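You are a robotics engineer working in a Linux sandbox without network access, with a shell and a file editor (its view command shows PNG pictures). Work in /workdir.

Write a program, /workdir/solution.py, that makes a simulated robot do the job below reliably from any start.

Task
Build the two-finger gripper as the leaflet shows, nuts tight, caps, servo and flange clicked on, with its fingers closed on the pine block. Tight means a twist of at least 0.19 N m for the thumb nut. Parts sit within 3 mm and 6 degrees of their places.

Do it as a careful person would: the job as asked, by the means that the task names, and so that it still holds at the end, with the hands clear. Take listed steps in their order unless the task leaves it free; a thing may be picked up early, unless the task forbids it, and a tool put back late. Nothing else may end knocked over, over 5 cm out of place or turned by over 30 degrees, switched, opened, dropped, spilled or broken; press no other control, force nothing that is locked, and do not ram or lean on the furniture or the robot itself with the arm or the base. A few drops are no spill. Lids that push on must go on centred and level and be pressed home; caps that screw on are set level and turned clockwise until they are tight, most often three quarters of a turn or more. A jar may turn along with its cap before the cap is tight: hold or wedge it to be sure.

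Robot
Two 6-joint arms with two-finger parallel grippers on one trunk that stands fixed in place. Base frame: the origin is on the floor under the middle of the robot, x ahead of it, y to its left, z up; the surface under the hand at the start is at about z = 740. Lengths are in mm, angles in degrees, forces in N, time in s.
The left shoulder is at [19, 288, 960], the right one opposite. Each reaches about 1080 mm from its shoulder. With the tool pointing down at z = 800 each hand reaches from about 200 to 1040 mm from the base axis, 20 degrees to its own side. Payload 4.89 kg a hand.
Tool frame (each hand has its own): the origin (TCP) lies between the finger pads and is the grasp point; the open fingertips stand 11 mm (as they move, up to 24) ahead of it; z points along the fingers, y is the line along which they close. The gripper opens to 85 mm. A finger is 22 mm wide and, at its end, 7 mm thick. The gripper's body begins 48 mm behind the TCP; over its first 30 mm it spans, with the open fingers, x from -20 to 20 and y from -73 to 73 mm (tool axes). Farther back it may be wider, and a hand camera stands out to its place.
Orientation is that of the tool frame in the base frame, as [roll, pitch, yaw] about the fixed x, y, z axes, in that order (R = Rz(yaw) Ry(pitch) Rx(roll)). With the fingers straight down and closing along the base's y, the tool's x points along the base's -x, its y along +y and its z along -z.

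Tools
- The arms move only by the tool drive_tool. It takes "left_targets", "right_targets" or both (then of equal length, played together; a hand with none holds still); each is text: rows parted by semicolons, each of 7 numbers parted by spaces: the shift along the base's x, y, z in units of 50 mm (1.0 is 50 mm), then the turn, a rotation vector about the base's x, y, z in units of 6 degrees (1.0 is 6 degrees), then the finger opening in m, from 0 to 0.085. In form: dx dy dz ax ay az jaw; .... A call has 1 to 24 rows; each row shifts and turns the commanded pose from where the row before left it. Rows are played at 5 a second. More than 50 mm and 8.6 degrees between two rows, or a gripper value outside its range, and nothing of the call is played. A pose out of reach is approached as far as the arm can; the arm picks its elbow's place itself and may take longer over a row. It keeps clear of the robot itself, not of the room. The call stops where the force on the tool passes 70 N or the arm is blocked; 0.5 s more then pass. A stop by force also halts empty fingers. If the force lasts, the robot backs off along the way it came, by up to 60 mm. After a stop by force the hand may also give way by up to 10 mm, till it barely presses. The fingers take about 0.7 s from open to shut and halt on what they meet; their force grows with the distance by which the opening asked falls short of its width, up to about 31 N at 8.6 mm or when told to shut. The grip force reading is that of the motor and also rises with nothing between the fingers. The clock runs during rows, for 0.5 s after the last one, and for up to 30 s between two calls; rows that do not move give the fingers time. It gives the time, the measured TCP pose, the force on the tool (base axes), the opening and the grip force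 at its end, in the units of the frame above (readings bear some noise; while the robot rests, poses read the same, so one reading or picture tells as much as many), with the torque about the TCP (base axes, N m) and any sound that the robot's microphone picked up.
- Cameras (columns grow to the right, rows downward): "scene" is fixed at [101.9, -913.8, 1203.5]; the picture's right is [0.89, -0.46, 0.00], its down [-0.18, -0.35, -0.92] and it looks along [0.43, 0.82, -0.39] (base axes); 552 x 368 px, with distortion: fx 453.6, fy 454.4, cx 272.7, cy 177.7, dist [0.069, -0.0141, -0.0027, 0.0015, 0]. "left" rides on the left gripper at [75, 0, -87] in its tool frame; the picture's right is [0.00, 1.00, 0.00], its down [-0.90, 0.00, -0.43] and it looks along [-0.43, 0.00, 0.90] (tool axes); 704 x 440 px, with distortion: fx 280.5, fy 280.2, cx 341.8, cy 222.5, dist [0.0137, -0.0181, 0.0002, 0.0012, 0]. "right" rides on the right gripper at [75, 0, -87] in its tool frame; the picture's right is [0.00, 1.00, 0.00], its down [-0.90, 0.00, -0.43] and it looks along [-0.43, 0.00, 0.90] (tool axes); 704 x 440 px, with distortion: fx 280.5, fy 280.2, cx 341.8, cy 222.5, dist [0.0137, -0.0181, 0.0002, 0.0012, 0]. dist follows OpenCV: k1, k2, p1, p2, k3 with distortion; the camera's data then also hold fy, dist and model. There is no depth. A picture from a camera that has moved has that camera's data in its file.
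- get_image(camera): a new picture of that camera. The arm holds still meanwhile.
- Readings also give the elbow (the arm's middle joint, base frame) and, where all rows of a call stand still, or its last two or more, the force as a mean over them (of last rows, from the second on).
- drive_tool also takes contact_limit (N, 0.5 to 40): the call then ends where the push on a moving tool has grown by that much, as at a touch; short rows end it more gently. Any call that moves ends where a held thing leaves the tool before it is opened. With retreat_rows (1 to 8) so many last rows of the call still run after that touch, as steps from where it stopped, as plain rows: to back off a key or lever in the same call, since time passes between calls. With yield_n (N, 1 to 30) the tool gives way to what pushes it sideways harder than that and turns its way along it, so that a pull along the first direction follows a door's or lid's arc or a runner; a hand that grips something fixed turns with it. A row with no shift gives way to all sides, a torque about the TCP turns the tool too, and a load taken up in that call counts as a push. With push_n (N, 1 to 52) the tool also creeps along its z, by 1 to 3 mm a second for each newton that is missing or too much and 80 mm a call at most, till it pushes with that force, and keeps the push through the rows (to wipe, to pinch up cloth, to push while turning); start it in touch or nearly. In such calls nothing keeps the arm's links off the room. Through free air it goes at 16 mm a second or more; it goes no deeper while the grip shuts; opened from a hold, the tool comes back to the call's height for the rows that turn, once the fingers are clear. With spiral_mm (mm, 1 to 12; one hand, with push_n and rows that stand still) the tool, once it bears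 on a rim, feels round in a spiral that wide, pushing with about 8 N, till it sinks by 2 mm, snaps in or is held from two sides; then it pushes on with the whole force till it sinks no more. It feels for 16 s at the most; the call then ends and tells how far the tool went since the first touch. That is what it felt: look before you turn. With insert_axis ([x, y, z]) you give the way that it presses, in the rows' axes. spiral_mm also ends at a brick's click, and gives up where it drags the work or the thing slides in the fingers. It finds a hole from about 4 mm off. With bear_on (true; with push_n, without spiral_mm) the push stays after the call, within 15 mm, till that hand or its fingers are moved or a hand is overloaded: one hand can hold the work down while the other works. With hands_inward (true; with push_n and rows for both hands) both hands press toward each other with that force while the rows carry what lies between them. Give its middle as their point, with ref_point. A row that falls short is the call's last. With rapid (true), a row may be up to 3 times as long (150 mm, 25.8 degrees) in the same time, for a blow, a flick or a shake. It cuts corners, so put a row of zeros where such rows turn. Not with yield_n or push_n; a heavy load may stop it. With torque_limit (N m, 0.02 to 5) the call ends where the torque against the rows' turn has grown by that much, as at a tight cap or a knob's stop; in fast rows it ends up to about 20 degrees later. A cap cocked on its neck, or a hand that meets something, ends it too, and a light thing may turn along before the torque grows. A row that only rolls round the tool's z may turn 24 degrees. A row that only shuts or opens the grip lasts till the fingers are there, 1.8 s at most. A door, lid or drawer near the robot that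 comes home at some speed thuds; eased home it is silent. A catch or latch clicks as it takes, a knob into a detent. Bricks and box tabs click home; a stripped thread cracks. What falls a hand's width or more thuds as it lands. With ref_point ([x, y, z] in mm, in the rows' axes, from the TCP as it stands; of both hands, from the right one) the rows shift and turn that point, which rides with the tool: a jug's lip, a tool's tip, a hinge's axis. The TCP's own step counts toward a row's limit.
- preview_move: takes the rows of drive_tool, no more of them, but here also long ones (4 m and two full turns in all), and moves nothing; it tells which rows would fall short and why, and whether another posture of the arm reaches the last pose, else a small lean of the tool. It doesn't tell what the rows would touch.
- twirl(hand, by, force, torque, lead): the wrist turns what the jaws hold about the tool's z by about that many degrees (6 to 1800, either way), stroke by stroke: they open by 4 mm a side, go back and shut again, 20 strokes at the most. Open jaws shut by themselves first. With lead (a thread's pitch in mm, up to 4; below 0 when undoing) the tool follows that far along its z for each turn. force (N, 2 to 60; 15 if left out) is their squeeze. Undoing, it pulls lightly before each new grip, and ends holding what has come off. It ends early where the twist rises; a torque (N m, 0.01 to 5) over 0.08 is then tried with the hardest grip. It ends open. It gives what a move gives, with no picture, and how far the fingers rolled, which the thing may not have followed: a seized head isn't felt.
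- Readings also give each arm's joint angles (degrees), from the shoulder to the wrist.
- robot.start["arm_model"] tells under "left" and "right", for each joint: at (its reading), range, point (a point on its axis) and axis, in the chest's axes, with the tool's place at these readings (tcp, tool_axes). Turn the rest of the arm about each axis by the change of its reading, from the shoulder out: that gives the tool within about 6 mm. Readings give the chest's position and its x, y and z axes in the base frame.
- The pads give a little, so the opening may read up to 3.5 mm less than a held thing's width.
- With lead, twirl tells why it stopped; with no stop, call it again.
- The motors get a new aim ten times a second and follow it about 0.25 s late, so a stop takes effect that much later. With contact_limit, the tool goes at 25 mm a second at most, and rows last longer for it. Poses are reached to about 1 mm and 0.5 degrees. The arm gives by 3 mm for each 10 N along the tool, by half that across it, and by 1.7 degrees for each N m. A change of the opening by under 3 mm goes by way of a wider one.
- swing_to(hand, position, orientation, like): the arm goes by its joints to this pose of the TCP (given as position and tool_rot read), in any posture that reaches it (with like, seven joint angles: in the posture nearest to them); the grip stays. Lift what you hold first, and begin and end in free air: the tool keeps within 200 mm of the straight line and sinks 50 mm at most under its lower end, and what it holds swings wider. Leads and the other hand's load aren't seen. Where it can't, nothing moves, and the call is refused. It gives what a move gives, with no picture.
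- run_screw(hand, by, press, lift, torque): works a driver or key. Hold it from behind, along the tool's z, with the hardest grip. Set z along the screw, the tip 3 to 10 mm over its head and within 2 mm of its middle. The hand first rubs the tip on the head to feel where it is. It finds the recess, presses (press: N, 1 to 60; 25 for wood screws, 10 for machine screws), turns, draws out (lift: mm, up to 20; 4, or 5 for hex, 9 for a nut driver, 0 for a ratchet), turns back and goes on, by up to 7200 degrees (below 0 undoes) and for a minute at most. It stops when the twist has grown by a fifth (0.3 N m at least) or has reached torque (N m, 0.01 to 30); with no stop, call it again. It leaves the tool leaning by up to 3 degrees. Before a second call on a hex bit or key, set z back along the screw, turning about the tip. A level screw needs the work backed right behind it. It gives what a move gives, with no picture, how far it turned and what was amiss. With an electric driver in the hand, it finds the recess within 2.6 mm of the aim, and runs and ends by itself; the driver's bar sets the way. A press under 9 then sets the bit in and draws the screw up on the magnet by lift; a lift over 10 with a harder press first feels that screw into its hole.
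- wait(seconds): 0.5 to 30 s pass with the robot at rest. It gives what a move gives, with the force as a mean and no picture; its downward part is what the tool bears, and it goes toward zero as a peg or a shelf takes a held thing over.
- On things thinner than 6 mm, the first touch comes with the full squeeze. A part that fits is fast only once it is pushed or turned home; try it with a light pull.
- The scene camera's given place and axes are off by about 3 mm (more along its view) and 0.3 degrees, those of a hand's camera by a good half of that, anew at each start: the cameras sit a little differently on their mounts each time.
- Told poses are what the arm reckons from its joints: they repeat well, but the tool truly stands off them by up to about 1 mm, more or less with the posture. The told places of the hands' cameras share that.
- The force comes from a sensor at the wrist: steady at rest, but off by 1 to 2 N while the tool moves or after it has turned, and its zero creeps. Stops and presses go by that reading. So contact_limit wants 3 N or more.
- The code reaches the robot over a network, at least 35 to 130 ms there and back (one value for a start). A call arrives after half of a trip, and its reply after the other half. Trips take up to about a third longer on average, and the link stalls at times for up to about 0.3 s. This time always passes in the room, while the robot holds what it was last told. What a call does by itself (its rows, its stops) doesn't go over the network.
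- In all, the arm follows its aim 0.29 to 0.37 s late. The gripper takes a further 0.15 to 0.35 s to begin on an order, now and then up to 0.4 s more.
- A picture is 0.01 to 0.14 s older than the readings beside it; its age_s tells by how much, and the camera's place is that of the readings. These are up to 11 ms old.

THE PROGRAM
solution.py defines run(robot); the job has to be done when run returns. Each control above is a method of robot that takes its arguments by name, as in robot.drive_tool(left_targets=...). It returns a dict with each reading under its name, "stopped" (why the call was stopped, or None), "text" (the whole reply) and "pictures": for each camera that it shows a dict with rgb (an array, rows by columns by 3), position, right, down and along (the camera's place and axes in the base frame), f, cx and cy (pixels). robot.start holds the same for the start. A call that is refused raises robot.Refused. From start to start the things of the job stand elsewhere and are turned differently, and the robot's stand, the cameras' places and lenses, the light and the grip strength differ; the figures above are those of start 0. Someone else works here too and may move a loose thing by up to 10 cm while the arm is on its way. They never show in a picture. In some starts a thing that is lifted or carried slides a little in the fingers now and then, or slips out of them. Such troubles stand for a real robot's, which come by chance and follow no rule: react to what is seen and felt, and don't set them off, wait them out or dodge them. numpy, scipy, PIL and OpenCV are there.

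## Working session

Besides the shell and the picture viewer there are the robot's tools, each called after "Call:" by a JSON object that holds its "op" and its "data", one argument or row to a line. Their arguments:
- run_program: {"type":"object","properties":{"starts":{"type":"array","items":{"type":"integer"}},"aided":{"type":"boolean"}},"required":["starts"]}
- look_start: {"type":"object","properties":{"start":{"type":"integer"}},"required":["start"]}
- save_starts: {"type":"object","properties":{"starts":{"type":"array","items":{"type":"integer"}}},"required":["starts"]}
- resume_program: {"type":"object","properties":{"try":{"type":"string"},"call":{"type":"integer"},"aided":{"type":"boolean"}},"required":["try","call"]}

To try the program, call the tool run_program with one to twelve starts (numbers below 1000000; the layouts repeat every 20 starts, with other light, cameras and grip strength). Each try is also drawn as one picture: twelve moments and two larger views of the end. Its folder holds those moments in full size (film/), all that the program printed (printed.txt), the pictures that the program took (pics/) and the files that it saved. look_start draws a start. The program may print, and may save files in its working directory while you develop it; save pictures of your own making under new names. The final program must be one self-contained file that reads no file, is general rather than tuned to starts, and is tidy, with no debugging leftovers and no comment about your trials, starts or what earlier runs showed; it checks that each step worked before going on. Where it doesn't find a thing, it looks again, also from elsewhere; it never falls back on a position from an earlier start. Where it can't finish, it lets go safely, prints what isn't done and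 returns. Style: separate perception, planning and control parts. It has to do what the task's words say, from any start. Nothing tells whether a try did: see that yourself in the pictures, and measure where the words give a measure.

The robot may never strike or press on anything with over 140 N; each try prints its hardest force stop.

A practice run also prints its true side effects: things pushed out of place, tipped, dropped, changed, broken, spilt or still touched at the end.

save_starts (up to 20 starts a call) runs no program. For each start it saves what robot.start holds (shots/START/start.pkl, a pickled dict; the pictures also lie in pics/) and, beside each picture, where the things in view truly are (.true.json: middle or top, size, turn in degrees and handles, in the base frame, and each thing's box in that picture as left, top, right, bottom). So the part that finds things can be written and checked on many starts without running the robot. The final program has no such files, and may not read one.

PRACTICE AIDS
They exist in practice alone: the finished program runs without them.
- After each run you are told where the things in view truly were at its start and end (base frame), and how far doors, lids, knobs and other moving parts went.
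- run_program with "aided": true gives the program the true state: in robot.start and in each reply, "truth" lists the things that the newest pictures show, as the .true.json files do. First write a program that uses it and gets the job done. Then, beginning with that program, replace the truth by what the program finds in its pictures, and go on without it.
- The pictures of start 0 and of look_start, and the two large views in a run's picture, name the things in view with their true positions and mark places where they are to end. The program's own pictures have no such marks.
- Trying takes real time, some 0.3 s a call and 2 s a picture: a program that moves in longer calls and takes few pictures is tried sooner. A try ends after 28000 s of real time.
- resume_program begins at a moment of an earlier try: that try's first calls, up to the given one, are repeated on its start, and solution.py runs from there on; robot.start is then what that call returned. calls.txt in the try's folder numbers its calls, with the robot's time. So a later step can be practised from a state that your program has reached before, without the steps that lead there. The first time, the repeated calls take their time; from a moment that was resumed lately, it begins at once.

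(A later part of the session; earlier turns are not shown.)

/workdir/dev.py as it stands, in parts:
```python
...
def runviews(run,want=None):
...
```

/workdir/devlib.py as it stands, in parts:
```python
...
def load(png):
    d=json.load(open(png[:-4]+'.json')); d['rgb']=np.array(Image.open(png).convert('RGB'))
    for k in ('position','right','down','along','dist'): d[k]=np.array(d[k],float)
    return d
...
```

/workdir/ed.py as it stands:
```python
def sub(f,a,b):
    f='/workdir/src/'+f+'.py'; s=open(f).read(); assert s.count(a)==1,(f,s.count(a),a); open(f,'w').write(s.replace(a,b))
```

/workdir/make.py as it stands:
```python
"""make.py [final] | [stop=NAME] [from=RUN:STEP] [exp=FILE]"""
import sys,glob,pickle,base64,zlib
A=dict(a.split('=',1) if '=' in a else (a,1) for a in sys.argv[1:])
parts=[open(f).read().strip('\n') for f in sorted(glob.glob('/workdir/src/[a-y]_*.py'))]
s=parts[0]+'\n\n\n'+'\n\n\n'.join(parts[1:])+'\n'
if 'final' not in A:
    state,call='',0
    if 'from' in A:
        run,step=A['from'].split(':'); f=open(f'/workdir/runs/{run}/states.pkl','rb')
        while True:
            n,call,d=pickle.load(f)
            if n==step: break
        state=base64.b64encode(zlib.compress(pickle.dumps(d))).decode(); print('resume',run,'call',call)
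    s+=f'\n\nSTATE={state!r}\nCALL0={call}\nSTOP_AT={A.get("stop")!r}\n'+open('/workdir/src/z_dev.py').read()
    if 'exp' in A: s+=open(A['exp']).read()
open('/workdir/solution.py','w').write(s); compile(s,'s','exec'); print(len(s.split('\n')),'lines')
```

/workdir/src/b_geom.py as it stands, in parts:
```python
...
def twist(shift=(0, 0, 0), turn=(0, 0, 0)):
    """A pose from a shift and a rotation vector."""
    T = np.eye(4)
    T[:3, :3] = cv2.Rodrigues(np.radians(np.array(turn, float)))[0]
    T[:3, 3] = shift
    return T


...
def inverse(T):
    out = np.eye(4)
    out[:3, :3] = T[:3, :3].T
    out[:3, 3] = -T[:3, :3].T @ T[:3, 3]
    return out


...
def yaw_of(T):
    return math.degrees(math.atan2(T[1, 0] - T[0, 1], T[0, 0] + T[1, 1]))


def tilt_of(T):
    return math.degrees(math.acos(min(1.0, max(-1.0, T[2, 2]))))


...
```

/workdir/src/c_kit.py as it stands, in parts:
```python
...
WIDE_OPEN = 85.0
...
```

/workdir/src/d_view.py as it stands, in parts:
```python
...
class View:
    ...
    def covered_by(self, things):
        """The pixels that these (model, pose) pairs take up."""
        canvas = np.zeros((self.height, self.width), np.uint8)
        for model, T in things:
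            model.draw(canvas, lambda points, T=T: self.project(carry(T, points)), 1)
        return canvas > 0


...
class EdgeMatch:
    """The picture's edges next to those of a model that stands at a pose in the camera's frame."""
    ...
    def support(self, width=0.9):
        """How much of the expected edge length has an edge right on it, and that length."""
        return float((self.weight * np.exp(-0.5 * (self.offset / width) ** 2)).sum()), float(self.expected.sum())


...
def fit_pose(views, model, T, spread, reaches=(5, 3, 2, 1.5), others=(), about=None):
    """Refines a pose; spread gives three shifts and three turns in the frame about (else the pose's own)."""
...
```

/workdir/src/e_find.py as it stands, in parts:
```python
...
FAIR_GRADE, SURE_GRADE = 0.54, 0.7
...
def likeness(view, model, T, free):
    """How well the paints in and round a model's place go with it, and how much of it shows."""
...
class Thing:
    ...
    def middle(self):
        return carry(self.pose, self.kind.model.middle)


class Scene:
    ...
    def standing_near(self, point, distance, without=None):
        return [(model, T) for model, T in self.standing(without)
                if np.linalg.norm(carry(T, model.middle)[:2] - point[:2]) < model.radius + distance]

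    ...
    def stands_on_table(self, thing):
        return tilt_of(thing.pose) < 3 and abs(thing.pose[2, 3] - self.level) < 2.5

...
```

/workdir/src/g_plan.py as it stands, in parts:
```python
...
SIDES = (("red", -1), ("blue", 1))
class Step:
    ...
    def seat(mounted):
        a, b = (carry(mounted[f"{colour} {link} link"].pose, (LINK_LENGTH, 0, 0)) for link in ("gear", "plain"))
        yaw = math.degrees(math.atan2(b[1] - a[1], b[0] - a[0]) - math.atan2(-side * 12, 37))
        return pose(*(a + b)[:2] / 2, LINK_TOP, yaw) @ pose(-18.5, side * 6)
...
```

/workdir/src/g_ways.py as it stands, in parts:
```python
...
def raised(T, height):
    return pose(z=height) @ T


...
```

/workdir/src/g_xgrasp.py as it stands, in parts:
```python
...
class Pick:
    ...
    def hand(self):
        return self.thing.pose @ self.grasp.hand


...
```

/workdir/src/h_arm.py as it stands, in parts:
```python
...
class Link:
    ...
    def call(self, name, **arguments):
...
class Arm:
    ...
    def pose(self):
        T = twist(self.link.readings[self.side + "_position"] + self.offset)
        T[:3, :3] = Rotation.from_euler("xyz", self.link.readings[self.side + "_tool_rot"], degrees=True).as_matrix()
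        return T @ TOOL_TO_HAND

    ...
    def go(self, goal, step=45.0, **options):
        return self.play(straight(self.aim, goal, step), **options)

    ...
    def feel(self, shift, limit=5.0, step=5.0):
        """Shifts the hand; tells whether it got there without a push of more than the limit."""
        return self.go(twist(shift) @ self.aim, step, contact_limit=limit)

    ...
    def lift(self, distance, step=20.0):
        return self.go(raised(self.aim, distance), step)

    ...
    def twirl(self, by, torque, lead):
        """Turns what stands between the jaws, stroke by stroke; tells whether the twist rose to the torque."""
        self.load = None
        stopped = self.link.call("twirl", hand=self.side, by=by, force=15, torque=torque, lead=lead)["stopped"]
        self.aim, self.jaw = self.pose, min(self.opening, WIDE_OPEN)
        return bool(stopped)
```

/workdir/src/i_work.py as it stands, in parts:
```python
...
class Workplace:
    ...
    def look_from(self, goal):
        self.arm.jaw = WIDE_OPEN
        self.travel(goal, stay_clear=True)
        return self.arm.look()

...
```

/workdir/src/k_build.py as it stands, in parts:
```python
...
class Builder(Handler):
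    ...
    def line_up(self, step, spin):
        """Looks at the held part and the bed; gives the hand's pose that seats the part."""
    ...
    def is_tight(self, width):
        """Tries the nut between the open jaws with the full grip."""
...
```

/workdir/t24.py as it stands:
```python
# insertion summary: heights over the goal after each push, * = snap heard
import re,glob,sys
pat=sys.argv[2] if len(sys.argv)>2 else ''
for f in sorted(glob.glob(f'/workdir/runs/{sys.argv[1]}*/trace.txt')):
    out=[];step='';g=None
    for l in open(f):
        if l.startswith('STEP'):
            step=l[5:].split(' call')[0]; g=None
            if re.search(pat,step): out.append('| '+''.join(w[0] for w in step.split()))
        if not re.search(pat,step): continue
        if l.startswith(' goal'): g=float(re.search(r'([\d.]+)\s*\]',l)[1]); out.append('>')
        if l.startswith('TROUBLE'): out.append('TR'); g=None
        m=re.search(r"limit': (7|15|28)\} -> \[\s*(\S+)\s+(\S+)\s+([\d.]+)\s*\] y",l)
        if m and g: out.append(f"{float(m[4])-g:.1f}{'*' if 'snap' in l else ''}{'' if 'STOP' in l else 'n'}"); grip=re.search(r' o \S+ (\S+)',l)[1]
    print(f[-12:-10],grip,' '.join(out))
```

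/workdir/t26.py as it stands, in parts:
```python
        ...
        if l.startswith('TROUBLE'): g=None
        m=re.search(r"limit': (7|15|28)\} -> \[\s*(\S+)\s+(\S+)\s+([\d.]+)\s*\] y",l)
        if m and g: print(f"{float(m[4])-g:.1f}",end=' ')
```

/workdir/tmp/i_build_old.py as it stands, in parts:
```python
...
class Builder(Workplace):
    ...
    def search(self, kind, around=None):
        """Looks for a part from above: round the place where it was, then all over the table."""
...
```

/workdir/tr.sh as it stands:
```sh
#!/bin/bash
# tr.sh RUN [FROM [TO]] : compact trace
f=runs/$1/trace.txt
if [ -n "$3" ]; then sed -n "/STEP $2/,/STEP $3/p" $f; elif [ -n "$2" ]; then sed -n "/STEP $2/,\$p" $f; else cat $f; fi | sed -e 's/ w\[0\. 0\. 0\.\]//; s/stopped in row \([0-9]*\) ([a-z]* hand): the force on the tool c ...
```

```bash
cd /workdir && W=200 ./tr.sh 020_start22 "flange" "servo" | grep -v "^ [0-9]* t" | head -20; W=200 ./tr.sh 020_start39 "flange" "servo" | grep -v "^ [0-9]* t" | head -40; cat t15.py
```

```text
STEP flange call 231 real 924 cpu 31
 233 LOOK 48 ['look_from', 'look_down', 'likely_spots', 'find']
 235 LOOK 49 ['look_from', 'look_down', 'look_round', 'hunt']
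 237 LOOK 50 ['look_from', 'look_round', 'hunt', 'find']
 239 LOOK 51 ['look_from', 'look_round', 'hunt', 'find']
 241 LOOK 52 ['look_from', 'look_round', 'hunt', 'find']
 bed [-0.45 0.03 0.2 -0.01 0.03 0.06] 0.91
 bed [-0.26 0.42 -0.15 -0.03 0.02 0.07] 0.87
 bed [-0.09 -0.01 0. 0. -0.01 0.08] 0.88
 bed [ 0.12 -0.22 0.03 -0.05 0.06 0. ] 0.87
 hunt flange site [709.98 -80.39] -> [705.99 -82.29 754.59] bed [ 72.66 111.22 15.77] tilt 89 low -0.2 grade 0.73
 pick right [705.99 -82.29 754.59] yaw 89 tilt 22 cost 48.3 gap 6 pinch [-14. 0. 26.] 0 RELAY
 243 LOOK 53 ['look_from', 'approach', 'do', 'build']
 pick right [706.17 -82.6 754.59] yaw 89 tilt 22 cost 47.3 gap 6 pinch [-14. 0. 26.] 0 RELAY
 settled [0.1 0.18 0.3 ] [ 0.1 -0.11 -0.38]
 247 LOOK 54 ['take', 'do', 'build', 'stepwise']
 held [ 0.25 -0.07 -0.23 0.02 -0.67 -0.11] 0.75
 rest (array([ 689.82, -329.68, 740.85]), 12)
TROUBLE 252 the flange was put down
 256 LOOK 55 ['look_from', 'look_down', 'look_round', 'hunt']
STEP flange call 220 real 896 cpu 33
 pick right [ 605.45 -119.88 765.22] yaw 51 tilt 12 cost 30.6 gap 6 pinch [-12.54 0. 19.15] 0 RELAY
 223 LOOK 48 ['look_from', 'approach', 'do', 'build']
 225 LOOK 49 ['look_from', 'look_down', 'look_round', 'hunt']
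 227 LOOK 50 ['look_from', 'look_round', 'hunt', 'find']
 229 LOOK 51 ['look_from', 'look_round', 'hunt', 'find']
 231 LOOK 52 ['look_from', 'look_round', 'hunt', 'find']
 hunt flange site [ 605.45 -119.88] -> [ 605.62 -119.7 765.32] bed [259.48 10.59 26.11] tilt 0 low -0.0 grade 0.71
 pick right [ 605.62 -119.7 765.22] yaw 50 tilt 12 cost 28.9 gap 6 pinch [-12.54 0. 19.15] 0 RELAY
 233 LOOK 53 ['look_from', 'approach', 'do', 'build']
 235 LOOK 54 ['look_from', 'look_down', 'look_round', 'hunt']
 237 LOOK 55 ['look_from', 'look_round', 'hunt', 'find']
 239 LOOK 56 ['look_from', 'look_round', 'hunt', 'find']
 241 LOOK 57 ['look_from', 'look_round', 'hunt', 'find']
 hunt flange site [ 605.62 -119.7 ] -> [ 605.62 -119.83 765.43] bed [259.6 10.58 26.21] tilt 0 low 0.1 grade 0.70
 pick right [ 605.62 -119.83 765.22] yaw 51 tilt 12 cost 28.9 gap 6 pinch [-12.54 0. 19.15] 0 RELAY
 243 LOOK 58 ['look_from', 'approach', 'do', 'build']
 245 LOOK 59 ['look_from', 'look_down', 'look_round', 'hunt']
 247 LOOK 60 ['look_from', 'look_round', 'hunt', 'find']
 249 LOOK 61 ['look_from', 'look_round', 'hunt', 'find']
 251 LOOK 62 ['look_from', 'look_round', 'hunt', 'find']
 hunt flange site [ 605.62 -119.83] -> [ 605.65 -119.78 765.24] bed [259.56 10.61 26.02] tilt 0 low -0.1 grade 0.69
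 pick right [ 605.65 -119.78 765.22] yaw 51 tilt 12 cost 28.9 gap 6 pinch [-12.54 0. 19.15] 0 RELAY
 253 LOOK 63 ['look_from', 'approach', 'do', 'build']
 255 LOOK 64 ['look_from', 'look_down', 'look_round', 'hunt']
 257 LOOK 65 ['look_from', 'look_round', 'hunt', 'find']
 259 LOOK 66 ['look_from', 'look_round', 'hunt', 'find']
 262 LOOK 67 ['look_from', 'look_round', 'hunt', 'find']
 hunt flange site [ 605.65 -119.78] -> [ 605.63 -119.75 764.96] bed [259.52 10.6 25.75] tilt 0 low -0.3 grade 0.71
 pick right [ 605.63 -119.75 765.22] yaw 50 tilt 12 cost 28.9 gap 6 pinch [-12.54 0. 19.15] 0 RELAY
 264 LOOK 68 ['look_from', 'approach', 'do', 'build']
TROUBLE 264 the flange wasn't seen from close by
 267 LOOK 69 ['look_from', 'look_at_links', 'straighten_links', 'do']
 bed [-0.52 -0.07 0.05 0. 0.04 0.03] 0.81
 swing red gear link 1 -42.1 -> -42.6
 swing red plain link 1 -40.2 -> -39.9
 269 LOOK 70 ['look_from', 'look_at_links', 'straighten_links', 'do']
 bed [-0.18 -0.09 -0.06 -0.02 0.11 0.1 ] 0.82
 swing blue gear link 1 43.6 -> 43.0
 swing blue plain link 1 43.8 -> 43.6
from dev import *
ks=[int(k) for k in sys.argv[2:]]
import itertools
cnt=itertools.count()
V=runviews(sys.argv[1],lambda p:next(cnt) in ks)
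ims=[(255*(V[k].rgb/255.)**.7).astype(np.uint8) for k in ks]
while len(ims)%2: ims.append(ims[0]*0)
Image.fromarray(np.vstack([np.hstack(ims[k:k+2]) for k in range(0,len(ims),2)])).save('tmp/a.png')
```

```bash
cd /workdir && export OMP_NUM_THREADS=1 && cat > t27.py <<'EOF'
from dev import *
run,kind=sys.argv[1:3]
V=[]; f=open(f'/workdir/runs/{run}/views.pkl','rb'); k=0; last=None
while True:
    try: p=pickle.load(f)
    except EOFError: break
    s=p['state']['scene']
    if s:
        now=[np.round(t['pose'][:3,3]).tolist()+[round(yaw_of(t['pose']))] for t in s['loose'] if t['kind']==kind]
        if now!=last: print(k,p['call'],p['step'],p['side'],np.round(p['hand'][:3,3]),now)
        last=now
    k+=1
EOF
python t27.py 020_start22 flange | head -12; head -30 runs/020_start22/printed.txt | cut -c1-250
```

```text
8 26  left [595. -59. 824.] [[720.0, -250.0, 740.0, 99]]
16 49 red gear link right [ 467. -516.  820.] [[718.0, -253.0, 739.0, 100]]
29 122 blue plain link right [ 742. -325.  765.] []
53 243 flange right [707. -54. 833.] [[705.0, -108.0, 748.0, 89]]
54 247 flange right [706. -75. 783.] []
59 264 flange right [ 688. -327.  822.] [[689.0, -330.0, 739.0, 119]]
60 266 flange right [ 708. -390.  823.] [[709.0, -393.0, 739.0, 108]]
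61 271 flange right [ 709. -391.  767.] []
calls 650 step end real 2059
```

```bash
cd /workdir && export OMP_NUM_THREADS=1 && W=220 ./tr.sh 020_start22 "red plain link" "drive pinion" | cut -c1-170 | grep -v settled | head -70; python t15.py 020_start22 16 24 28 29
```

```text
STEP red plain link call 92 real 284 cpu 21
 pick left [413.64 2.43 753.07] yaw 24 tilt 0 cost 10.8 gap 6 pinch [55. 0. 1.5] 0 
 93 t187.3 l n17 d[-204.08 48.79 -15.77] w[ 0.08 -0. -108.41] j85.0 -> [437.3 13.4 820.7] y24.1 F [-1.2, -2.1, -0.4] o 85.2 0.0 
 94 LOOK 24 ['look_from', 'approach', 'do', 'build']
 pick left [413.89 3.08 753.07] yaw 24 tilt 0 cost 8.1 gap 6 pinch [55. 0. 1.5] 0 
 95 t190.0 l n4 d[ 0.29 0.57 -15. ] w[ 0. 0. -0.17] j28.0 -> [437.9 14. 806. ] y24.1 F [-0.9, -1.9, 0.1] o 27.6 0.0 
 96 t190.9 l n1 d[1.19 0.03 0. ] w[ 0.01 0.18 -0.3 ] j28.0 -> [439.4 14.2 805.1] y23.6 F [-1.2, -1.8, 0.0] o 27.6 0.1 
 97 t193.2 l n8 d[ 0. 0. -39.57] j28.0 {'cl': 5.0} -> [439.3 14. 766. ] y23.6 F [0.2, 0.0, 0.2] o 27.6 0.0 
 98 t195.1 l n3 d[0. 0. 0.] j4.0 -> [439.2 14. 766. ] y23.6 F [0.2, -0.2, 0.1] o 16.0 31.1 
 99 LOOK 25 ['take', 'do', 'build', 'stepwise']
 held [ 0.23 0.02 0.16 -0. 0.06 0.28] 0.82
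 100 t196.5 l n2 d[ 0. 0. 14.] j4.0 {'cl': 14} -> [439.2 13.9 779.7] y23.6 F [0.0, 0.1, -1.1] o 16.0 30.4 
 101 t202.3 l n23 d[ 105.56 -101.02 32.17] w[ -0.16 -0.05 -156.31] j4.0 -> [545.2 -87.4 812.5] y-132.7 F [-2.5, -2.4, -1.5] o 16.0 30.9 
 102 t203.6 l n3 d[ 0. 0. -12.] j4.0 {'cl': 12} -> [544.8 -86.8 800.7] y-132.7 F [0.2, 0.2, -0.5] o 16.0 31.3 
 103 LOOK 26 ['line_up', 'h', 'mount', 'do']
 held [ 0.02 -0.02 -0.07 -0. 0.46 -0.11] 0.60
 followed [ 0.02 -0.02 -0.07 -0. 0.46 -0.11] 0.60
 bed [ 0.23 0.14 -0.03 -0.01 0.02 0.01] 0.80
 goal [546.51 -86.68 782.17] -132.78 tilt 0.54
 104 t204.8 l n1 d[ 0.38 0.28 -4.96] w[-0.35 0.33 0.12] j4.0 -> [545.5 -87.3 794.8] y-132.7 F [0.1, -0.1, 0.0] o 16.0 30.8 
 105 t205.7 l n1 d[0.81 0.5 0. ] w[ 0.21 -0.08 -0.06] j4.0 -> [546. -86.4 794.6] y-132.7 F [-0.1, -0.1, -0.4] o 16.0 30.6 
 106 t206.6 l n1 d[ 0.3 -0.17 0. ] w[-0.02 0.1 -0.05] j4.0 -> [546. -86.4 794.6] y-132.7 F [0.2, -0.1, -0.5] o 16.0 30.3 
 107 t207.5 l n1 d[ 0.3 -0.17 0. ] w[-0.06 0.14 -0.05] j4.0 -> [546.3 -86.6 794.7] y-132.7 F [-0.1, -0.5, 0.1] o 16.0 30.4 
 108 t210.2 l n9 d[ 0. 0. -16.53] j4.0 {'cl': 7} -> [546.5 -87.2 782.1] y-132.6 F [-0.2, 0.0, 0.6] o 16.0 31.2 STOP r9 
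 109 t211.1 l n1 d[-1.43 -0.68 -0.03] j4.0 -> [546. -86.8 782.2] y-132.7 F [2.4, 1.1, -0.1] o 16.0 30.6 
 110 t212.8 l n1 d[0. 0. 0.] j22.0 -> [545.2 -87.8 782.1] y-132.7 F [0.0, 0.2, 0.0] o 22.0 0.0 
 111 t213.9 l n2 d[ 0.18 0.09 20. ] j22.0 -> [545.1 -87.6 802.3] y-132.7 F [0.1, 0.0, -0.6] o 22.0 0.1 
 112 t215.6 l n5 d[-0.18 0.43 35.07] w[-0.13 -0.16 0.16] j85.0 -> [545.2 -87.5 837. ] y-132.7 F [-0.2, 0.3, -0.8] o 85.2 0.1 
 113 LOOK 27 ['look_from', 'mount', 'do', 'build']
 bed [-0.02 0.19 -0.15 -0. 0.03 0. ] 0.84
 mounted red plain link [ 37.04 -12.03 16.3 ] -42.90 was [ 37.05 -12. 16.3 ] -42.62 0.48
STEP blue plain link call 113 real 332 cpu 23
 pick right [ 732.1 -352.03 753.07] yaw 71 tilt 0 cost 15.5 gap 6 pinch [55. 0. 1.5] 0 
 114 t222.1 l n24 d[-66.08 541.71 23.33] w[ 0.29 0.14 135.51] j85.0 -> [478.3 455.6 860.5] y3.1 F [1.7, 1.6, 0.6] o 85.2 0.1 
 115 t224.6 l n9 d[-20.11 164.87 178.82] w[-0.05 0.11 41.24] j85.0 -> [ 458. 620.7 1039.8] y44.1 F [2.6, 3.0, 0.4] o 85.2 0.0 
 116 t229.3 r n20 d[ 281.21 293.91 -218.78] w[ 0. 0. 114.61] j85.0 -> [ 740.1 -324.7 819.7] y70.1 F [0.3, -5.0, 0.9] o 85.2 0.0 
 117 LOOK 28 ['look_from', 'approach', 'do', 'build']
 pick right [ 732.64 -351.67 753.07] yaw 71 tilt 0 cost 12.2 gap 6 pinch [55. 0. 1.5] 0 
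 118 t232.1 r n4 d[ 0.56 0.36 -15. ] w[ 0. 0. -0.03] j28.0 -> [ 740.8 -324.7 805.4] y70.0 F [0.4, -4.8, 1.3] o 28.0 0.0 
 119 t233.0 r n1 d[ 0.78 -0.82 0. ] w[-0.03 -0.08 0.48] j28.0 -> [ 741.6 -325.2 805.5] y70.5 F [0.5, -4.7, 1.1] o 28.0 0.1 
 120 t235.4 r n9 d[ 0. 0. -40.47] j28.0 {'cl': 5.0} -> [ 741.9 -325.1 764.7] y70.5 F [-0.1, -0.1, 0.1] o 28.0 0.0 
 121 t237.3 r n3 d[0. 0. 0.] j4.0 -> [ 741.9 -325.1 764.7] y70.5 F [0.1, -0.1, 0.4] o 16.0 31.1 
 122 LOOK 29 ['take', 'do', 'build', 'stepwise']
 held [-0.09 -0.01 0.21 -0. 0.53 0.04] 0.79
 123 t238.8 r n2 d[ 0. 0. 14.] j4.0 {'cl': 14} -> [ 741.8 -325. 778.3] y70.5 F [0.1, -0.1, -1.1] o 16.0 30.6 
 124 t243.4 r n18 d[-98.66 238.55 32.23] w[ 0.15 -0.42 -119.18] j4.0 -> [642.8 -86.8 810.8] y-48.6 F [-0.1, 3.3, -1.2] o 16.0 31.1 
 125 t244.7 r n3 d[ 0. 0. -12.] j4.0 {'cl': 12} -> [642.7 -86.7 798.7] y-48.6 F [0.0, 0.0, -0.3] o 16.0 31.1 
 126 LOOK 30 ['line_up', 'h', 'mount', 'do']
 held [-0.05 -0.01 -0.11 -0.04 -0.26 0.88] 0.54
 followed [-0.05 -0.01 -0.11 -0.04 -0.26 0.88] 0.54
 bed [ 0.03 0.18 0.02 -0.04 0.02 0.01] 0.81
 goal [644.04 -87.88 780.92] -48.96 tilt 0.29
 127 t245.9 r n1 d[ 0.14 0.11 -4.88] w[ 0.18 0.16 -0.87] j4.0 -> [642.9 -86.5 793.3] y-49.8 F [-0.4, -0.1, -0.1] o 16.0 30.5 
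 128 t246.8 r n1 d[ 0.91 -1.11 0. ] w[0.13 0.23 0.67] j4.0 -> [643.5 -87.3 793.2] y-49.1 F [0.1, -0.1, -0.7] o 16.0 30.4 
 129 t247.7 r n1 d[ 0.32 -0.35 0. ] w[-0.18 -0.15 0.08] j4.0 -> [644.2 -87.9 794.1] y-48.6 F [-0.3, 0.2, -1.4] o 16.0 31.0 
 130 t250.2 r n9 d[ 0. 0. -17.18] j4.0 {'cl': 7} -> [643.9 -88.3 780.9] y-48.6 F [0.4, 0.4, 1.6] o 16.0 30.9 STOP r9 
 131 t251.1 r n1 d[-1.36 1.04 -0.04] j4.0 -> [643.5 -88. 781.1] y-48.7 F [3.1, -1.7, 0.3] o 16.0 30.3 
 132 t252.3 r n1 d[0. 0. 0.] j22.0 -> [642.6 -87.5 781.1] y-48.7 F [0.3, 0.2, 0.4] o 22.0 0.1 
 133 t253.4 r n2 d[-0.04 0.09 20. ] j22.0 -> [642.9 -87.4 800.7] y-48.7 F [0.2, 0.3, -0.4] o 22.0 0.0 
 134 t255.1 r n5 d[ 0.18 0.32 35.02] w[ 0.05 -0.08 -0.75] j85.0 -> [642.6 -87. 835.8] y-49.6 F [0.5, 0.0, -0.4] o 85.2 0.1 
 135 LOOK 31 ['look_from', 'mount', 'do', 'build']
 bed [-0.18 0.06 -0.08 -0.05 0.04 0.01] 0.83
 mounted blue plain link [37.08 11.98 16.3 ] 41.45 was [37.05 12. 16.3 ] 41.94 0.63
STEP drive pinion call 135 real 387 cpu 24
```

View /workdir/tmp/a.png

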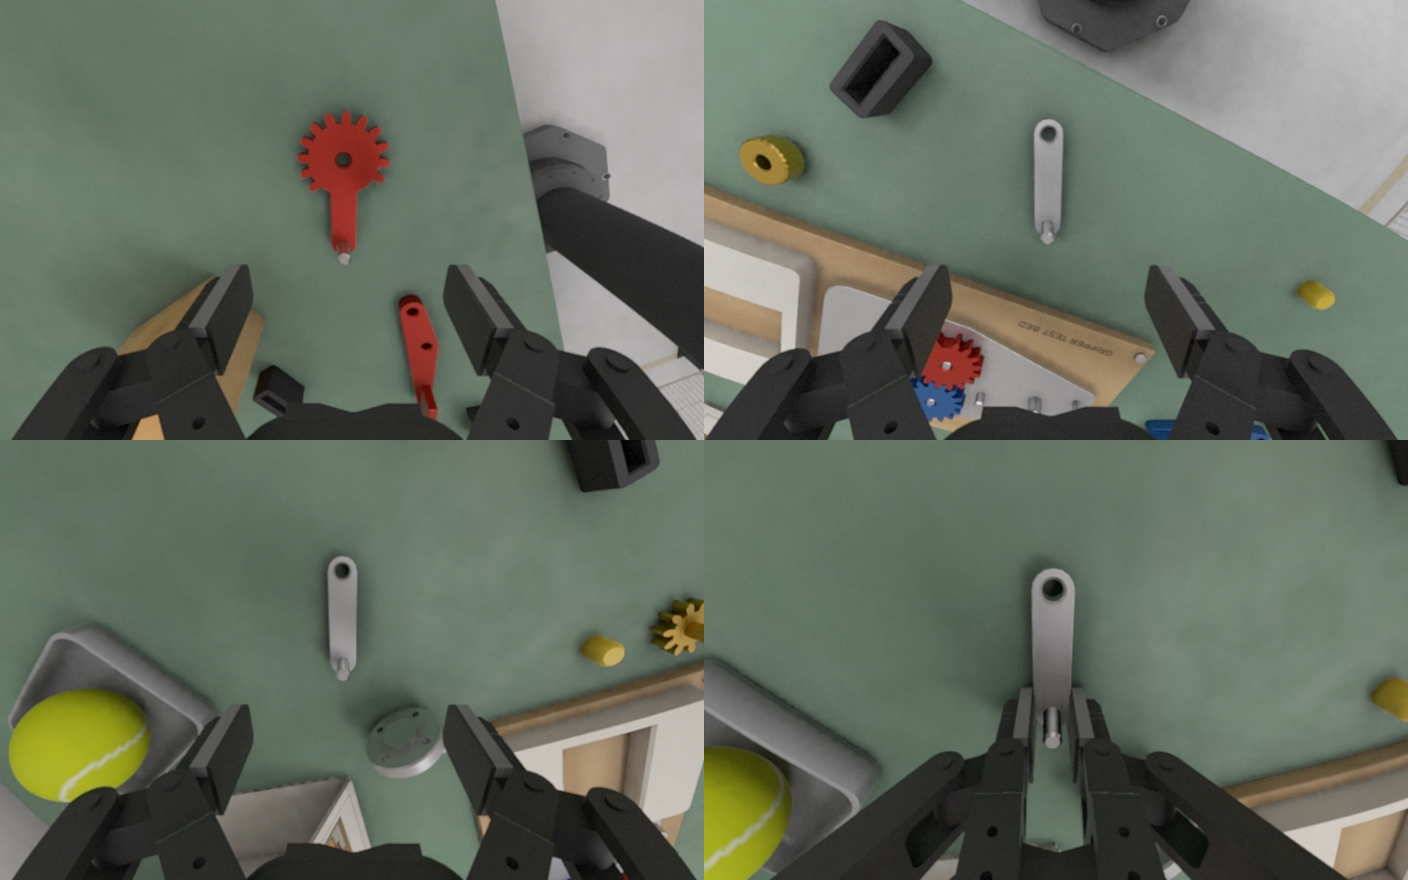

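```bash
cd /workdir && export OMP_NUM_THREADS=1 && cat > t28.py <<'EOF'
# recheck grades over all approach views of runs: per kind, for things that were really still there or gone
from dev import *
import collections
def parts(S,v,thing):
    kind=thing.kind; model=kind.model; T=thing.pose; middle=thing.middle
    beside=S.standing_near(middle,model.radius+130,thing); free=v.free&~v.covered_by(beside)
    if likeness(v,model,T,free)[1]<=0.6: return None
    spread=(5,5,0,0,0,8 if kind.period or tilt_of(T)>20 else 0)
    T2,sup=fit_pose([v],model,T,spread,others=beside,about=pose(*middle))
    m=EdgeMatch(v,model,inverse(v.place)@T2,2,[(a,inverse(v.place)@b) for a,b in beside])
    lk=likeness(v,model,T2,free)
    return lk[0],lk[1],sup,m.support()[1],np.linalg.norm((T2-T)[:2,3])
rows=[]
for run in sorted(glob.glob('runs/020_*')):
    run=run[5:]
    for k,v in enumerate(runviews(run,lambda p:p['caller'][1]=='approach')):
        if v is None: continue
        # state stored before recheck
        site=v.hand[:3,3]
        for t in v.scene.loose:
            if np.linalg.norm(t.middle[:2]-site[:2])<140:
                r=parts(v.scene,v,t)
                if r: rows.append((run[-2:],k,t.kind.name,np.linalg.norm(t.middle[:2]-site[:2]),*r))
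pickle.dump(rows,open('tmp/rech.pkl','wb'))
for r in rows:
    if (r[4]+r[6])/2<0.64: print(r[0],r[1],r[2],'d%.0f like %.2f shown %.2f sup %.2f len %.0f moved %.1f'%r[3:])
by=collections.defaultdict(list)
for r in rows: by[r[2]].append((r[4]+r[6])/2)
for k,g in by.items(): print(k,len(g),np.percentile(g,(10,25,50,90)))
EOF
time python t28.py
```

```text
22 28 flange d69 like 0.42 shown 0.94 sup 0.56 len 200 moved 1.1
22 59 flange d9 like 0.00 shown 1.00 sup 0.03 len 304 moved 0.3
30 16 flange d130 like 0.65 shown 1.00 sup 0.55 len 296 moved 1.0
36 20 thumb nut d106 like 0.58 shown 0.80 sup 0.59 len 60 moved 0.4
37 54 thumb nut d1 like 0.49 shown 1.00 sup 0.59 len 89 moved 1.4
38 32 flange d128 like 0.51 shown 1.00 sup 0.64 len 238 moved 1.3
39 48 flange d22 like 0.48 shown 0.72 sup 0.59 len 241 moved 0.9
39 53 flange d22 like 0.47 shown 0.72 sup 0.58 len 241 moved 0.7
39 58 flange d23 like 0.42 shown 0.71 sup 0.60 len 241 moved 0.6
39 63 flange d25 like 0.46 shown 0.71 sup 0.60 len 240 moved 0.8
39 68 flange d23 like 0.47 shown 0.69 sup 0.60 len 241 moved 0.7
red gear link 15 [0.83 0.84 0.85 0.87]
blue gear link 13 [0.8  0.81 0.84 0.86]
finger pad 61 [0.77 0.81 0.85 0.9 ]
plain link 32 [0.81 0.82 0.86 0.89]
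flange 23 [0.51 0.54 0.72 0.8 ]
pivot cap 129 [0.79 0.81 0.83 0.86]
drive pinion 12 [0.75 0.77 0.81 0.83]
servo 20 [0.71 0.75 0.77 0.8 ]
gear cover 14 [0.68 0.69 0.72 0.75]
blue finger 18 [0.79 0.8  0.82 0.86]
thumb nut 37 [0.66 0.7  0.74 0.78]
red finger 17 [0.76 0.78 0.82 0.85]
pine block 10 [0.81 0.82 0.83 0.85]
real	0m12.004s
user	0m11.563s
sys	0m0.424s
```

```bash
cd /workdir && grep -n "didn't get where" runs/020*/trace.txt; n=$(grep -n "didn't get where" runs/020_start31/trace.txt | head -1 | cut -d: -f1); sed -n "$((n-8)),$((n+22))p" runs/020_start31/trace.txt | sed -e 's/ M \[[^]]*\]//; s/  */ /g' | cut -c1-330; cat src/f_lost.py | sed -n 1,190p
```

```text
runs/020_start31/trace.txt:646:TROUBLE 432 the left hand didn't get where it was sent
 429 t1086.9 l n5 d[-0.22 0.22 35.11] w[ 0.07 -0.18 -0.1 ] j85.0 -> [ 554.6 -100.5 857.9] y45.0 F [0.0, 0.0, -0.4] o 85.3 0.2 
 430 LOOK 93 ['look_from', 'mount', 'do', 'build']
 bed [-0.25 -0.02 -0.14 -0.01 0.08 0.2 ] 0.92
 mounted rear blue cap [42.52 59.25 36.3 ] 149.85 was [42.17 58.83 36.3 ] 149.85 0.75
STEP front blue cap call 430 real 1445 cpu 95
 pick left [ 285.38 -266. 746.87] yaw 15 tilt 0 cost 23.9 gap 6 pinch [0. 0. 3.] 15 
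 431 t1089.5 l n11 d[-268.14 -163.89 -36.18] w[ -0.27 0.28 -30.03] j85.0 -> [ 316.9 -245.9 822.8] y18.4 F [-0.5, 0.1, -1.2] o 85.3 0.0 left hand out of reach, approached as far as the arm can: row 8 (row 8: the arm would meet the other arm; short by 13.0 mm and 1.0 degrees)
 432 t1090.5 l n4 d[-31.66 -19.07 -1.37] w[ 0.16 0.15 -3.4 ] j85.0 -> [ 317.7 -245.7 823. ] y18.5 F [-0.3, 0.1, -0.9] o 85.3 0.0 left hand out of reach, approached as far as the arm can: row 2 (row 2: the arm would meet the other arm; short by 37.0 mm and 3.0 degrees)
TROUBLE 432 the left hand didn't get where it was sent
 433 t1096.6 l n24 d[142.26 866.63 215.72] w[ 0.25 0.15 25.47] j85.0 -> [ 459.8 620.2 1038.7] y43.6 F [0.1, -0.3, 0.0] o 85.3 0.1 
 434 t1097.4 l n1 d[0. 0. 0.] w[0. 0. 0.] j85.0 -> [ 459.8 620. 1038.6] y43.6 F [0.0, 0.1, -0.1] o 85.3 0.0 
 435 t1101.5 r n17 d[ -15.81 524.75 -190. ] w[ 0. 0. 88.96] j85.0 -> [443.4 -96.3 849. ] y45.4 F [-0.8, -1.0, -0.1] o 85.3 0.0 
 436 LOOK 94 ['look_from', 'look_at_links', 'straighten_links', 'do']
 bed [ 0.13 0.11 0.15 0.04 -0.05 0.04] 0.87
 swing red gear link 5 -41.7 -> -40.6
 437 t1106.6 r n15 d[101.72 -0.03 0. ] w[ 0. 0. 90.] j85.0 -> [544.8 -96. 849. ] y135.2 F [-0.3, -0.1, 0.7] o 85.3 0.1 
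 438 LOOK 95 ['look_from', 'look_at_links', 'straighten_links', 'do']
 bed [ 0.32 0.21 0.15 -0.01 -0.01 0.01] 0.86
 swing blue gear link 4 40.9 -> 38.9
 pick left [ 285.38 -266. 746.87] yaw -60 tilt 0 cost 26.7 gap 6 pinch [0. 0. 3.] -60 
 439 t1113.3 r n24 d[ -85.91 -524.72 190. ] w[ 0. 0. -178.96] j85.0 -> [ 458.4 -620.4 1038.7] y-43.5 F [-1.7, -2.6, -0.9] o 85.3 0.1 
 440 t1114.4 r n2 d[0. 0. 0.] w[0. 0. 0.] j85.0 -> [ 458.5 -620.2 1038.9] y-43.4 F [-1.6, -2.9, -0.4] o 85.3 0.1 
 441 t1120.3 l n24 d[-174.72 -885.9 -217.28] w[ 0. 0. -103.97] j85.0 -> [ 286.4 -263.6 821.5] y-59.5 F [-2.1, 0.7, -3.0] o 85.3 0.0 
 442 t1121.4 l n2 d[0. 0. 0.] w[0. 0. 0.] j85.0 -> [ 286.3 -263.5 821.5] y-59.4 F [-2.2, 0.5, -3.4] o 85.3 0.0 
 443 LOOK 96 ['look_from', 'approach', 'do', 'build']
 pick left [ 285.89 -266.23 746.87] yaw -60 tilt 0 cost 22.2 gap 6 pinch [0. 0. 3.] -60 
 444 t1123.8 l n4 d[ 0.51 -0.22 -35. ] w[0. 0. 0.] j28.0 -> [ 287.4 -264.2 786.7] y-59.6 F [-2.2, 0.6, -3.1] o 27.5 0.1 
 445 t1124.7 l n1 d[-1.32 -0.79 0. ] w[ 0.07 0.04 -0.32] j28.0 -> [ 285.5 -264.4 786.8] y-59.6 F [-2.8, 0.7, -3.1] o 27.5 0.0 
 settled [ 0.25 -0.79 -0.37] [ 0.17 0.1 -0.4 ]
 446 t1126.3 l n5 d[ 0. 0. -20.37] w[0. 0. 0.] j28.0 {'contact_limit': 5.0} -> [ 285.4 -264.5 766.3] y-60.1 F [0.1, -0.1, 0.2] o 27.5 0.1 
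 447 t1128.2 l n3 d[0. 0. 0.] w[0. 0. 0.] j4.0 -> [ 285.4 -264.4 765.9] y-60.1 F [0.1, -0.1, 0.2] o 15.9 40.7 
# ======================================================================================
# Perception: a part that has fallen and may lie any way, on the table or on other things
# ======================================================================================

class Sketch:
    """A few of a model's edge samples, the sharp ones rather than the flat, and points of its body."""

    def __init__(self, model, random, count=170):
        sharp = np.clip(1.5 * np.linalg.norm(model.n1 - model.n2, axis=1), 0.25, 1)
        sharp[(model.n1 == model.n2).all(1)] = 1
        chance = np.cumsum(sharp * model.as_outline)
        index = np.searchsorted(chance, (np.arange(count) + random.random(count)) * chance[-1] / count)
        self.points, self.tangents, self.n1, self.n2 = (np.float32(rows[index]) for rows in (
            model.points, model.tangents, model.n1, model.n2))
        self.as_outline = np.float32(1 / sharp[index])
        self.as_crease = np.float32(self.as_outline * model.as_crease[index] / model.as_outline[index])
        cloud = random.uniform(model.low, model.high, (3000, 3))
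        self.body = np.float32(cloud[model.holds(cloud)][:32])
        self.levers = np.sqrt(self.body.var(0).sum() - self.body.var(0))


class Traces:
    """What a picture shows that the known things don't explain: a model's paints, and edges."""

    def __init__(self, view, table, things, model):
        self.view = view
        labels = np.float32(np.where(table, 0, MIRROR))
        for k, (other, T) in enumerate(things):
            stencil = other.draw(np.zeros(labels.shape, np.uint8), lambda points, T=T: view.project(carry(T, points)))
            labels[stencil > 0] = 16.0 * k + stencil[stencil > 0]
        plain = cv2.morphologyEx(labels, cv2.MORPH_GRADIENT, np.ones((4, 4))) == 0
        colours = np.dstack(log_colours(cv2.GaussianBlur(view.rgb.astype(np.float32), (0, 0), 0.8))) * (1, 1, 0.3)
        for label in np.unique(labels):
            colours[labels == label] -= np.median(colours[labels == label], 0)
        strange = ramp(np.linalg.norm(colours, axis=2), 0.08, 0.25) * np.where(plain & (labels % 16 != MIRROR), 1, 0.2)
        paint = np.max([view.paints[paint] for paint in model.paints], 0) * (0.4 + 0.6 * strange) - 0.5
        gx, gy = (cv2.Sobel(view.tones, cv2.CV_32F, *order, scale=1 / 8) for order in ((1, 0), (0, 1)))
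        energy = (gx * gx + gy * gy).sum(2)
        ridge = (energy / (cv2.dilate(energy, np.ones((3, 3))) + 1e-6)) ** 2 * np.where(plain, 1, 0.3) / (energy + 0.12)
        layers = [paint, ridge * (gy * gy - gx * gx).sum(2), -2 * ridge * (gx * gy).sum(2)]
        self.layers = self.sharp = np.float32(np.dstack(layers) * view.free[..., None])

    def blur(self, width):
        """Spreads the traces over about that many pixels, each edge keeping its height."""
        self.layers = cv2.GaussianBlur(self.sharp, (0, 0), width) * np.float32((1, 1.5 * width, 1.5 * width))

    def _at(self, q):
        uv = np.float32(self.view.pixels(q))
        return cv2.remap(self.layers, uv[..., 0], uv[..., 1], cv2.INTER_LINEAR)

    def paint_at(self, points):
        return self._at(carry(inverse(self.view.place), points))[..., 0]

    def score(self, sketch, poses, with_edges):
        """How well the traces go with the sketched model at each of many poses."""
        T = np.float32(inverse(self.view.place) @ poses)
        turn, shift = T[:, :3, :3].transpose(0, 2, 1), T[:, None, :3, 3]
        score = self._at(sketch.body @ turn + shift)[..., 0].mean(1)
        if with_edges:
            eye = -(shift @ T[:, :3, :3])[:, 0]
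            a, b = (eye @ normal.T > (normal * sketch.points).sum(1) for normal in (sketch.n1, sketch.n2))
            weight = np.where(a != b, sketch.as_outline, sketch.as_crease * a)
            q, t = sketch.points @ turn + shift, sketch.tangents @ turn
            dx, dy = (t[..., k] - q[..., k] / np.maximum(q[..., 2], 1) * t[..., 2] for k in (0, 1))
            length, found = np.hypot(dx, dy) + 1e-3, self._at(q)
            met = ((dx * dx - dy * dy) * found[..., 1] + 2 * dx * dy * found[..., 2]) / length
            score += (weight * met).sum(1) / ((weight * length).sum(1) + 1e-3)
        return score


class Hunt:
    """Searches a patch of the scene for a part in any pose: many poses are tried, the best bettered."""

    RADIUS, CELL, HALF = 150.0, 2.0, 130
    FAIR, SURE = 0.42, 0.6

    def __init__(self, scene, views, kind, site):
        self.level, self.views, self.kind, self.site = scene.level, views, kind, np.array(site[:2], float)
        self.leaflet, self.random = scene.leaflet, np.random.default_rng(0)
        self.beside = scene.standing_near(site, self.RADIUS + kind.model.radius + 60)
        self.sketch = Sketch(kind.model, self.random)
        self.traces = [Traces(view, scene.table_in(view), self.beside, kind.model) for view in views]
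        self.heights = np.zeros((2 * self.HALF, 2 * self.HALF), np.uint8)
        for model, T in self.beside:
            for solid in model.solids if model is not LEAFLET else ():
                rings = [carry(T, solid.at_height(ring, solid.z1)) for ring in (solid.outline, *solid.holes)]
                layer = np.zeros_like(self.heights)
                for k, ring in enumerate(rings):
                    fill(layer, self._cells(ring), 0 if k else max(0.0, ring[:, 2].max() - self.level))
                self.heights = np.maximum(self.heights, layer)

    def _cells(self, points):
        return (points[..., :2] - self.site) / self.CELL + self.HALF

    def _resting_turns(self, count=2000):
        """Turns in which the part might have come to rest: upright, on a face of its hull, or leaning."""
        faces = ConvexHull(self.kind.model.corners - self.sketch.body.mean(0)).equations
        rays = self.random.normal(size=(count, 3))
        down = faces[(rays @ faces[:, :3].T / -faces[:, 3]).argmax(1), :3]
        down[:count // 3] = -UP
        down += self.random.normal(0, 0.2, down.shape) * (self.random.random((count, 1)) < 0.4)
        return Rotation.from_euler("zy", np.column_stack([-np.arctan2(down[:, 1], down[:, 0]),
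                                                          np.arctan2(np.hypot(down[:, 0], down[:, 1]), -down[:, 2])]))

    def _ground(self, points):
        """The height of what stands under each point."""
        at = np.clip(np.round(self._cells(points)).astype(int), 0, 2 * self.HALF - 1)
        return self.level + self.heights[at[..., 1], at[..., 0]]

    def _places(self, count):
        """Places of the patch, the thicker the more of the part's paint the pictures show over them."""
        xy = self.site + self.random.uniform(-self.RADIUS, self.RADIUS, (400, 500, 2))
        points = np.dstack([xy, self._ground(xy) + self.random.uniform(2, self.kind.model.high[2], xy.shape[:2])])
        chance = np.exp(6 * np.mean([traces.paint_at(points) for traces in self.traces], 0, float)).ravel()
        return self.random.choice(xy.reshape(-1, 2), count, p=chance / chance.sum())

    def _scattered(self, resting, places):
        """These turns at any yaw, each over one of the places and set down on what stands there."""
        count = len(resting)
        turns = Rotation.from_euler("z", self.random.uniform(0, 2 * math.pi, (count, 1))) * resting
        poses = np.tile(np.eye(4), (count, 1, 1))
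        poses[:, :3, :3] = turns.as_matrix()
        poses[:, :2, 3] = places - turns.apply(self.random.choice(self.sketch.body, count))[:, :2]
        feet = self.sketch.points[::6] @ poses[:, :3, :3].transpose(0, 2, 1) + poses[:, None, :3, 3]
        poses[:, 2, 3] = (self._ground(feet) - feet[..., 2]).max(1)
        return poses

    def _shaken(self, poses, size, copies):
        """Copies of each pose, all but the first shifted and turned a little."""
        shape, middle = (len(poses), copies, 6), self.kind.model.middle
        change = self.random.normal(0, size, shape) * (self.random.random(shape) < 0.5)
        change[:, 0] = 0
        turns = Rotation.from_rotvec(0.7 * change[..., 3:].reshape(-1, 3) / self.sketch.levers)
        nudges = np.tile(np.eye(4), (len(turns), 1, 1))
        nudges[:, :3, :3] = turns.as_matrix()
        nudges[:, :3, 3] = change[..., :3].reshape(-1, 3) + middle - turns.apply(middle)
        return poses.repeat(copies, 0) @ nudges

    def _blur(self, width):
        for traces in self.traces:
            traces.blur(width)

    def _scores(self, poses, with_edges=True):
        scores = [np.mean([traces.score(self.sketch, batch, with_edges) for traces in self.traces], 0)
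                  - (self._unlikeliness(batch) if with_edges else 0)
                  for batch in np.array_split(poses, 1 + len(poses) // 500)]
        return np.concatenate(scores)

    def _unlikeliness(self, poses):
        """A cost for poses that sink into the table, hang in the air or stand inside the leaflet."""
        feet = self.sketch.points[::2] @ poses[:, :3, :3].transpose(0, 2, 1) + poses[:, None, :3, 3]
        sunk = self.level - feet[..., 2].min(1)
        afloat = (feet[..., 2] - self._ground(feet)).min(1)
        inside = LEAFLET.holds(carry(inverse(self.leaflet), feet.mean(1)))
        return 0.05 * (sunk - 1.5).clip(0) + 0.01 * (afloat - 8).clip(0) + 0.5 * inside

    def _best_apart(self, poses, scores, count, cell):
        """The best poses, of which no two are nearly alike."""
        poses = poses[np.argsort(-scores)]
        marks = [poses[:, :3] @ np.append(self.kind.model.middle, 1), 12 * poses[:, :3, 2]]
        if self.kind.period == 360:
            marks.append(12 * poses[:, :3, 0])
        first = np.unique(np.round(np.hstack(marks) / cell), axis=0, return_index=True)[1]
        return poses[np.sort(first)[:count]]

    def _candidates(self):
        self._blur(3)
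        resting = Rotation.concatenate([self._resting_turns() for _ in range(5)])
        batches = (self._scattered(resting, places) for places in np.split(self._places(50 * len(resting)), 50))
        poses = np.vstack([batch[np.argsort(-self._scores(batch, False))[:600]] for batch in batches])
        scores = self._scores(poses)
        for count, size in zip(np.geomspace(2000, 50, 26).astype(int), np.geomspace(4, 0.6, 26)):
            self._blur(1 + 0.6 * size)
            copies = 4 + 2500 // count
            poses = self._shaken(self._best_apart(poses, scores, count, 3), size, copies)
            scores = self._scores(poses).reshape(-1, copies)
            poses, scores = poses[scores.argmax(1) + copies * np.arange(len(scores))], scores.max(1)
        return self._best_apart(poses, scores, 8, 6)

    def best(self):
        """A grade, and the part in its likeliest pose."""
        model = self.kind.model
        fits = [fit_pose(self.views, model, T, (2, 2, 2, 5, 5, 5), (3, 2, 1.5), self.beside, T @ twist(model.middle))
                for T in self._candidates()]
        poses, supports = (np.array(column) for column in zip(*fits))
        grades = np.sqrt(self._scores(poses).clip(0) * supports) - (0.5 - supports).clip(0)
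        alike = [poses[grades.argmax()] @ twist(model.middle, turn) @ twist(-model.middle) for turn in self.kind.flips]
        return grades.max(), Thing(self.kind, min(alike, key=tilt_of))
```

```bash
cd /workdir && cat src/a_head.py && cat > /tmp/p.py <<'EOF'
from ed import sub
sub('e_find', "FAIR_GRADE, SURE_GRADE = 0.54, 0.7", "GONE_GRADE, FAIR_GRADE, SURE_GRADE = 0.38, 0.54, 0.7")
sub('e_find', "grade < (FAIR_GRADE if self.stands_on_table(thing) else 0.7 * FAIR_GRADE):", "grade < GONE_GRADE:")
sub('h_arm', """            self.go(aim)

    def relax(self):
        \"\"\"Takes the push off whatever the hand bears on.\"\"\"
        lag = self.pose[:3, 3] - self.aim[:3, 3]
        if np.linalg.norm(lag) > 1.3:
            self.go(twist(lag) @ self.aim, 3)
""", """            self.go(aim)
        self.aim = self.pose

    def relax(self):
        \"\"\"Takes the push off whatever the hand bears down on.\"\"\"
        lag = self.pose[2, 3] - self.aim[2, 3]
        if lag > 1.3:
            self.lift(lag, 3)
""")
sub('h_arm', """stroke by stroke; tells whether the twist rose to the torque.\"\"\"
        self.load = None
        stopped = self.link.call("twirl", hand=self.side, by=by, force=15, torque=torque, lead=lead)["stopped"]
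        self.aim, self.jaw = self.pose, min(self.opening, WIDE_OPEN)
        return bool(stopped)
""", """stroke by stroke; tells how far, and whether it met the torque.\"\"\"
        self.load = None
        reply = self.link.call("twirl", hand=self.side, by=by, force=15, torque=torque, lead=lead)
        self.aim, self.jaw = self.pose, min(self.opening, WIDE_OPEN)
        rolled = re.search(r"fingers rolled: (-?[\\d.]+)", reply["text"])
        return float(rolled[1]) if rolled else 0.0, bool(reply["stopped"])
""")
sub('a_head', "import math\n", "import math\nimport re\n")
sub('k_build', "NUT_LEAD, NUT_TORQUE = 1.25, 0.3", "NUT_LEAD, NUT_TORQUE, NUT_LEAST_TURN = 1.25, 0.3, 720.0")
sub('k_build', """        start, tight = arm.pose[2, 3], False
        for _ in range(6):
            if arm.twirl(1800, self.NUT_TORQUE, self.NUT_LEAD):
                tight = self.is_tight(width)
            if tight:
""", """        start, turned = arm.pose[2, 3], 0.0
        for _ in range(6):
            rolled, resisted = arm.twirl(1800, self.NUT_TORQUE, self.NUT_LEAD)
            turned, tight = turned + rolled, resisted and self.is_tight(width)
            if tight:
""")
sub('k_build', "cocked = tight and start - arm.pose[2, 3] < step.lead_in / 2", "cocked = tight and turned < self.NUT_LEAST_TURN")
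sub('k_build', '"click": (15, 28)', '"click": (15, 23)')
sub('k_build', """            arm.go(raised(goal, step.lead_in + 8), 5, contact_limit=12)
            goal = self.line_up(step, spin)
""", """            arm.go(raised(goal, step.lead_in + 8), 5, contact_limit=12)
            if step.peek:
                arm.feel(step.peek * goal[:3, 0], 8)
            goal = self.line_up(step, spin)
""")
sub('g_plan', """finish is "drop", "click" or "screw".
""", """finish is "drop", "click" or "screw"; peek is how
    far the hand has to go aside for its camera to see the seat.
""")
sub('g_plan', """finish="drop", rests_on=()):
        self.name, self.kind, self.seat = name, kind, seat
        self.lead_in, self.finish, self.rests_on = lead_in, finish, rests_on
""", """finish="drop", rests_on=(), peek=0.0):
        self.name, self.kind, self.seat = name, kind, seat
        self.lead_in, self.finish, self.rests_on, self.peek = lead_in, finish, rests_on, peek
""")
sub('g_plan', """rests_on=[f"{colour} finger"]) for colour, side in SIDES]""", """rests_on=[f"{colour} finger"], peek=42) for colour, side in SIDES]""")
sub('i_work', "(400, arm.reach.side * 200)", "(350, arm.reach.side * 270)")
sub('j_handle', """            view = self.look_from(pick.hand @ pose(z=55))
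""", """            try:
                view = self.look_from(pick.hand @ pose(z=55))
            except Trouble:
                planner.failed.append(pick.hand)
                raise
""")
EOF
python /tmp/p.py && sed -i "s/(7|15|28)/(7|15|23|28)/" t24.py t26.py && python make.py
```

```text
"""Builds the two-finger gripper kit on its test bed and closes it on the pine block.

The file has four parts: geometry (the kit's shapes), perception, planning and control.
Lengths are in mm, angles in degrees, forces in N. Poses are 4 x 4 matrices.
"""
import functools
import itertools
import math

import cv2
import numpy as np
from scipy.spatial import ConvexHull
from scipy.spatial.transform import Rotation

2547 lines
```

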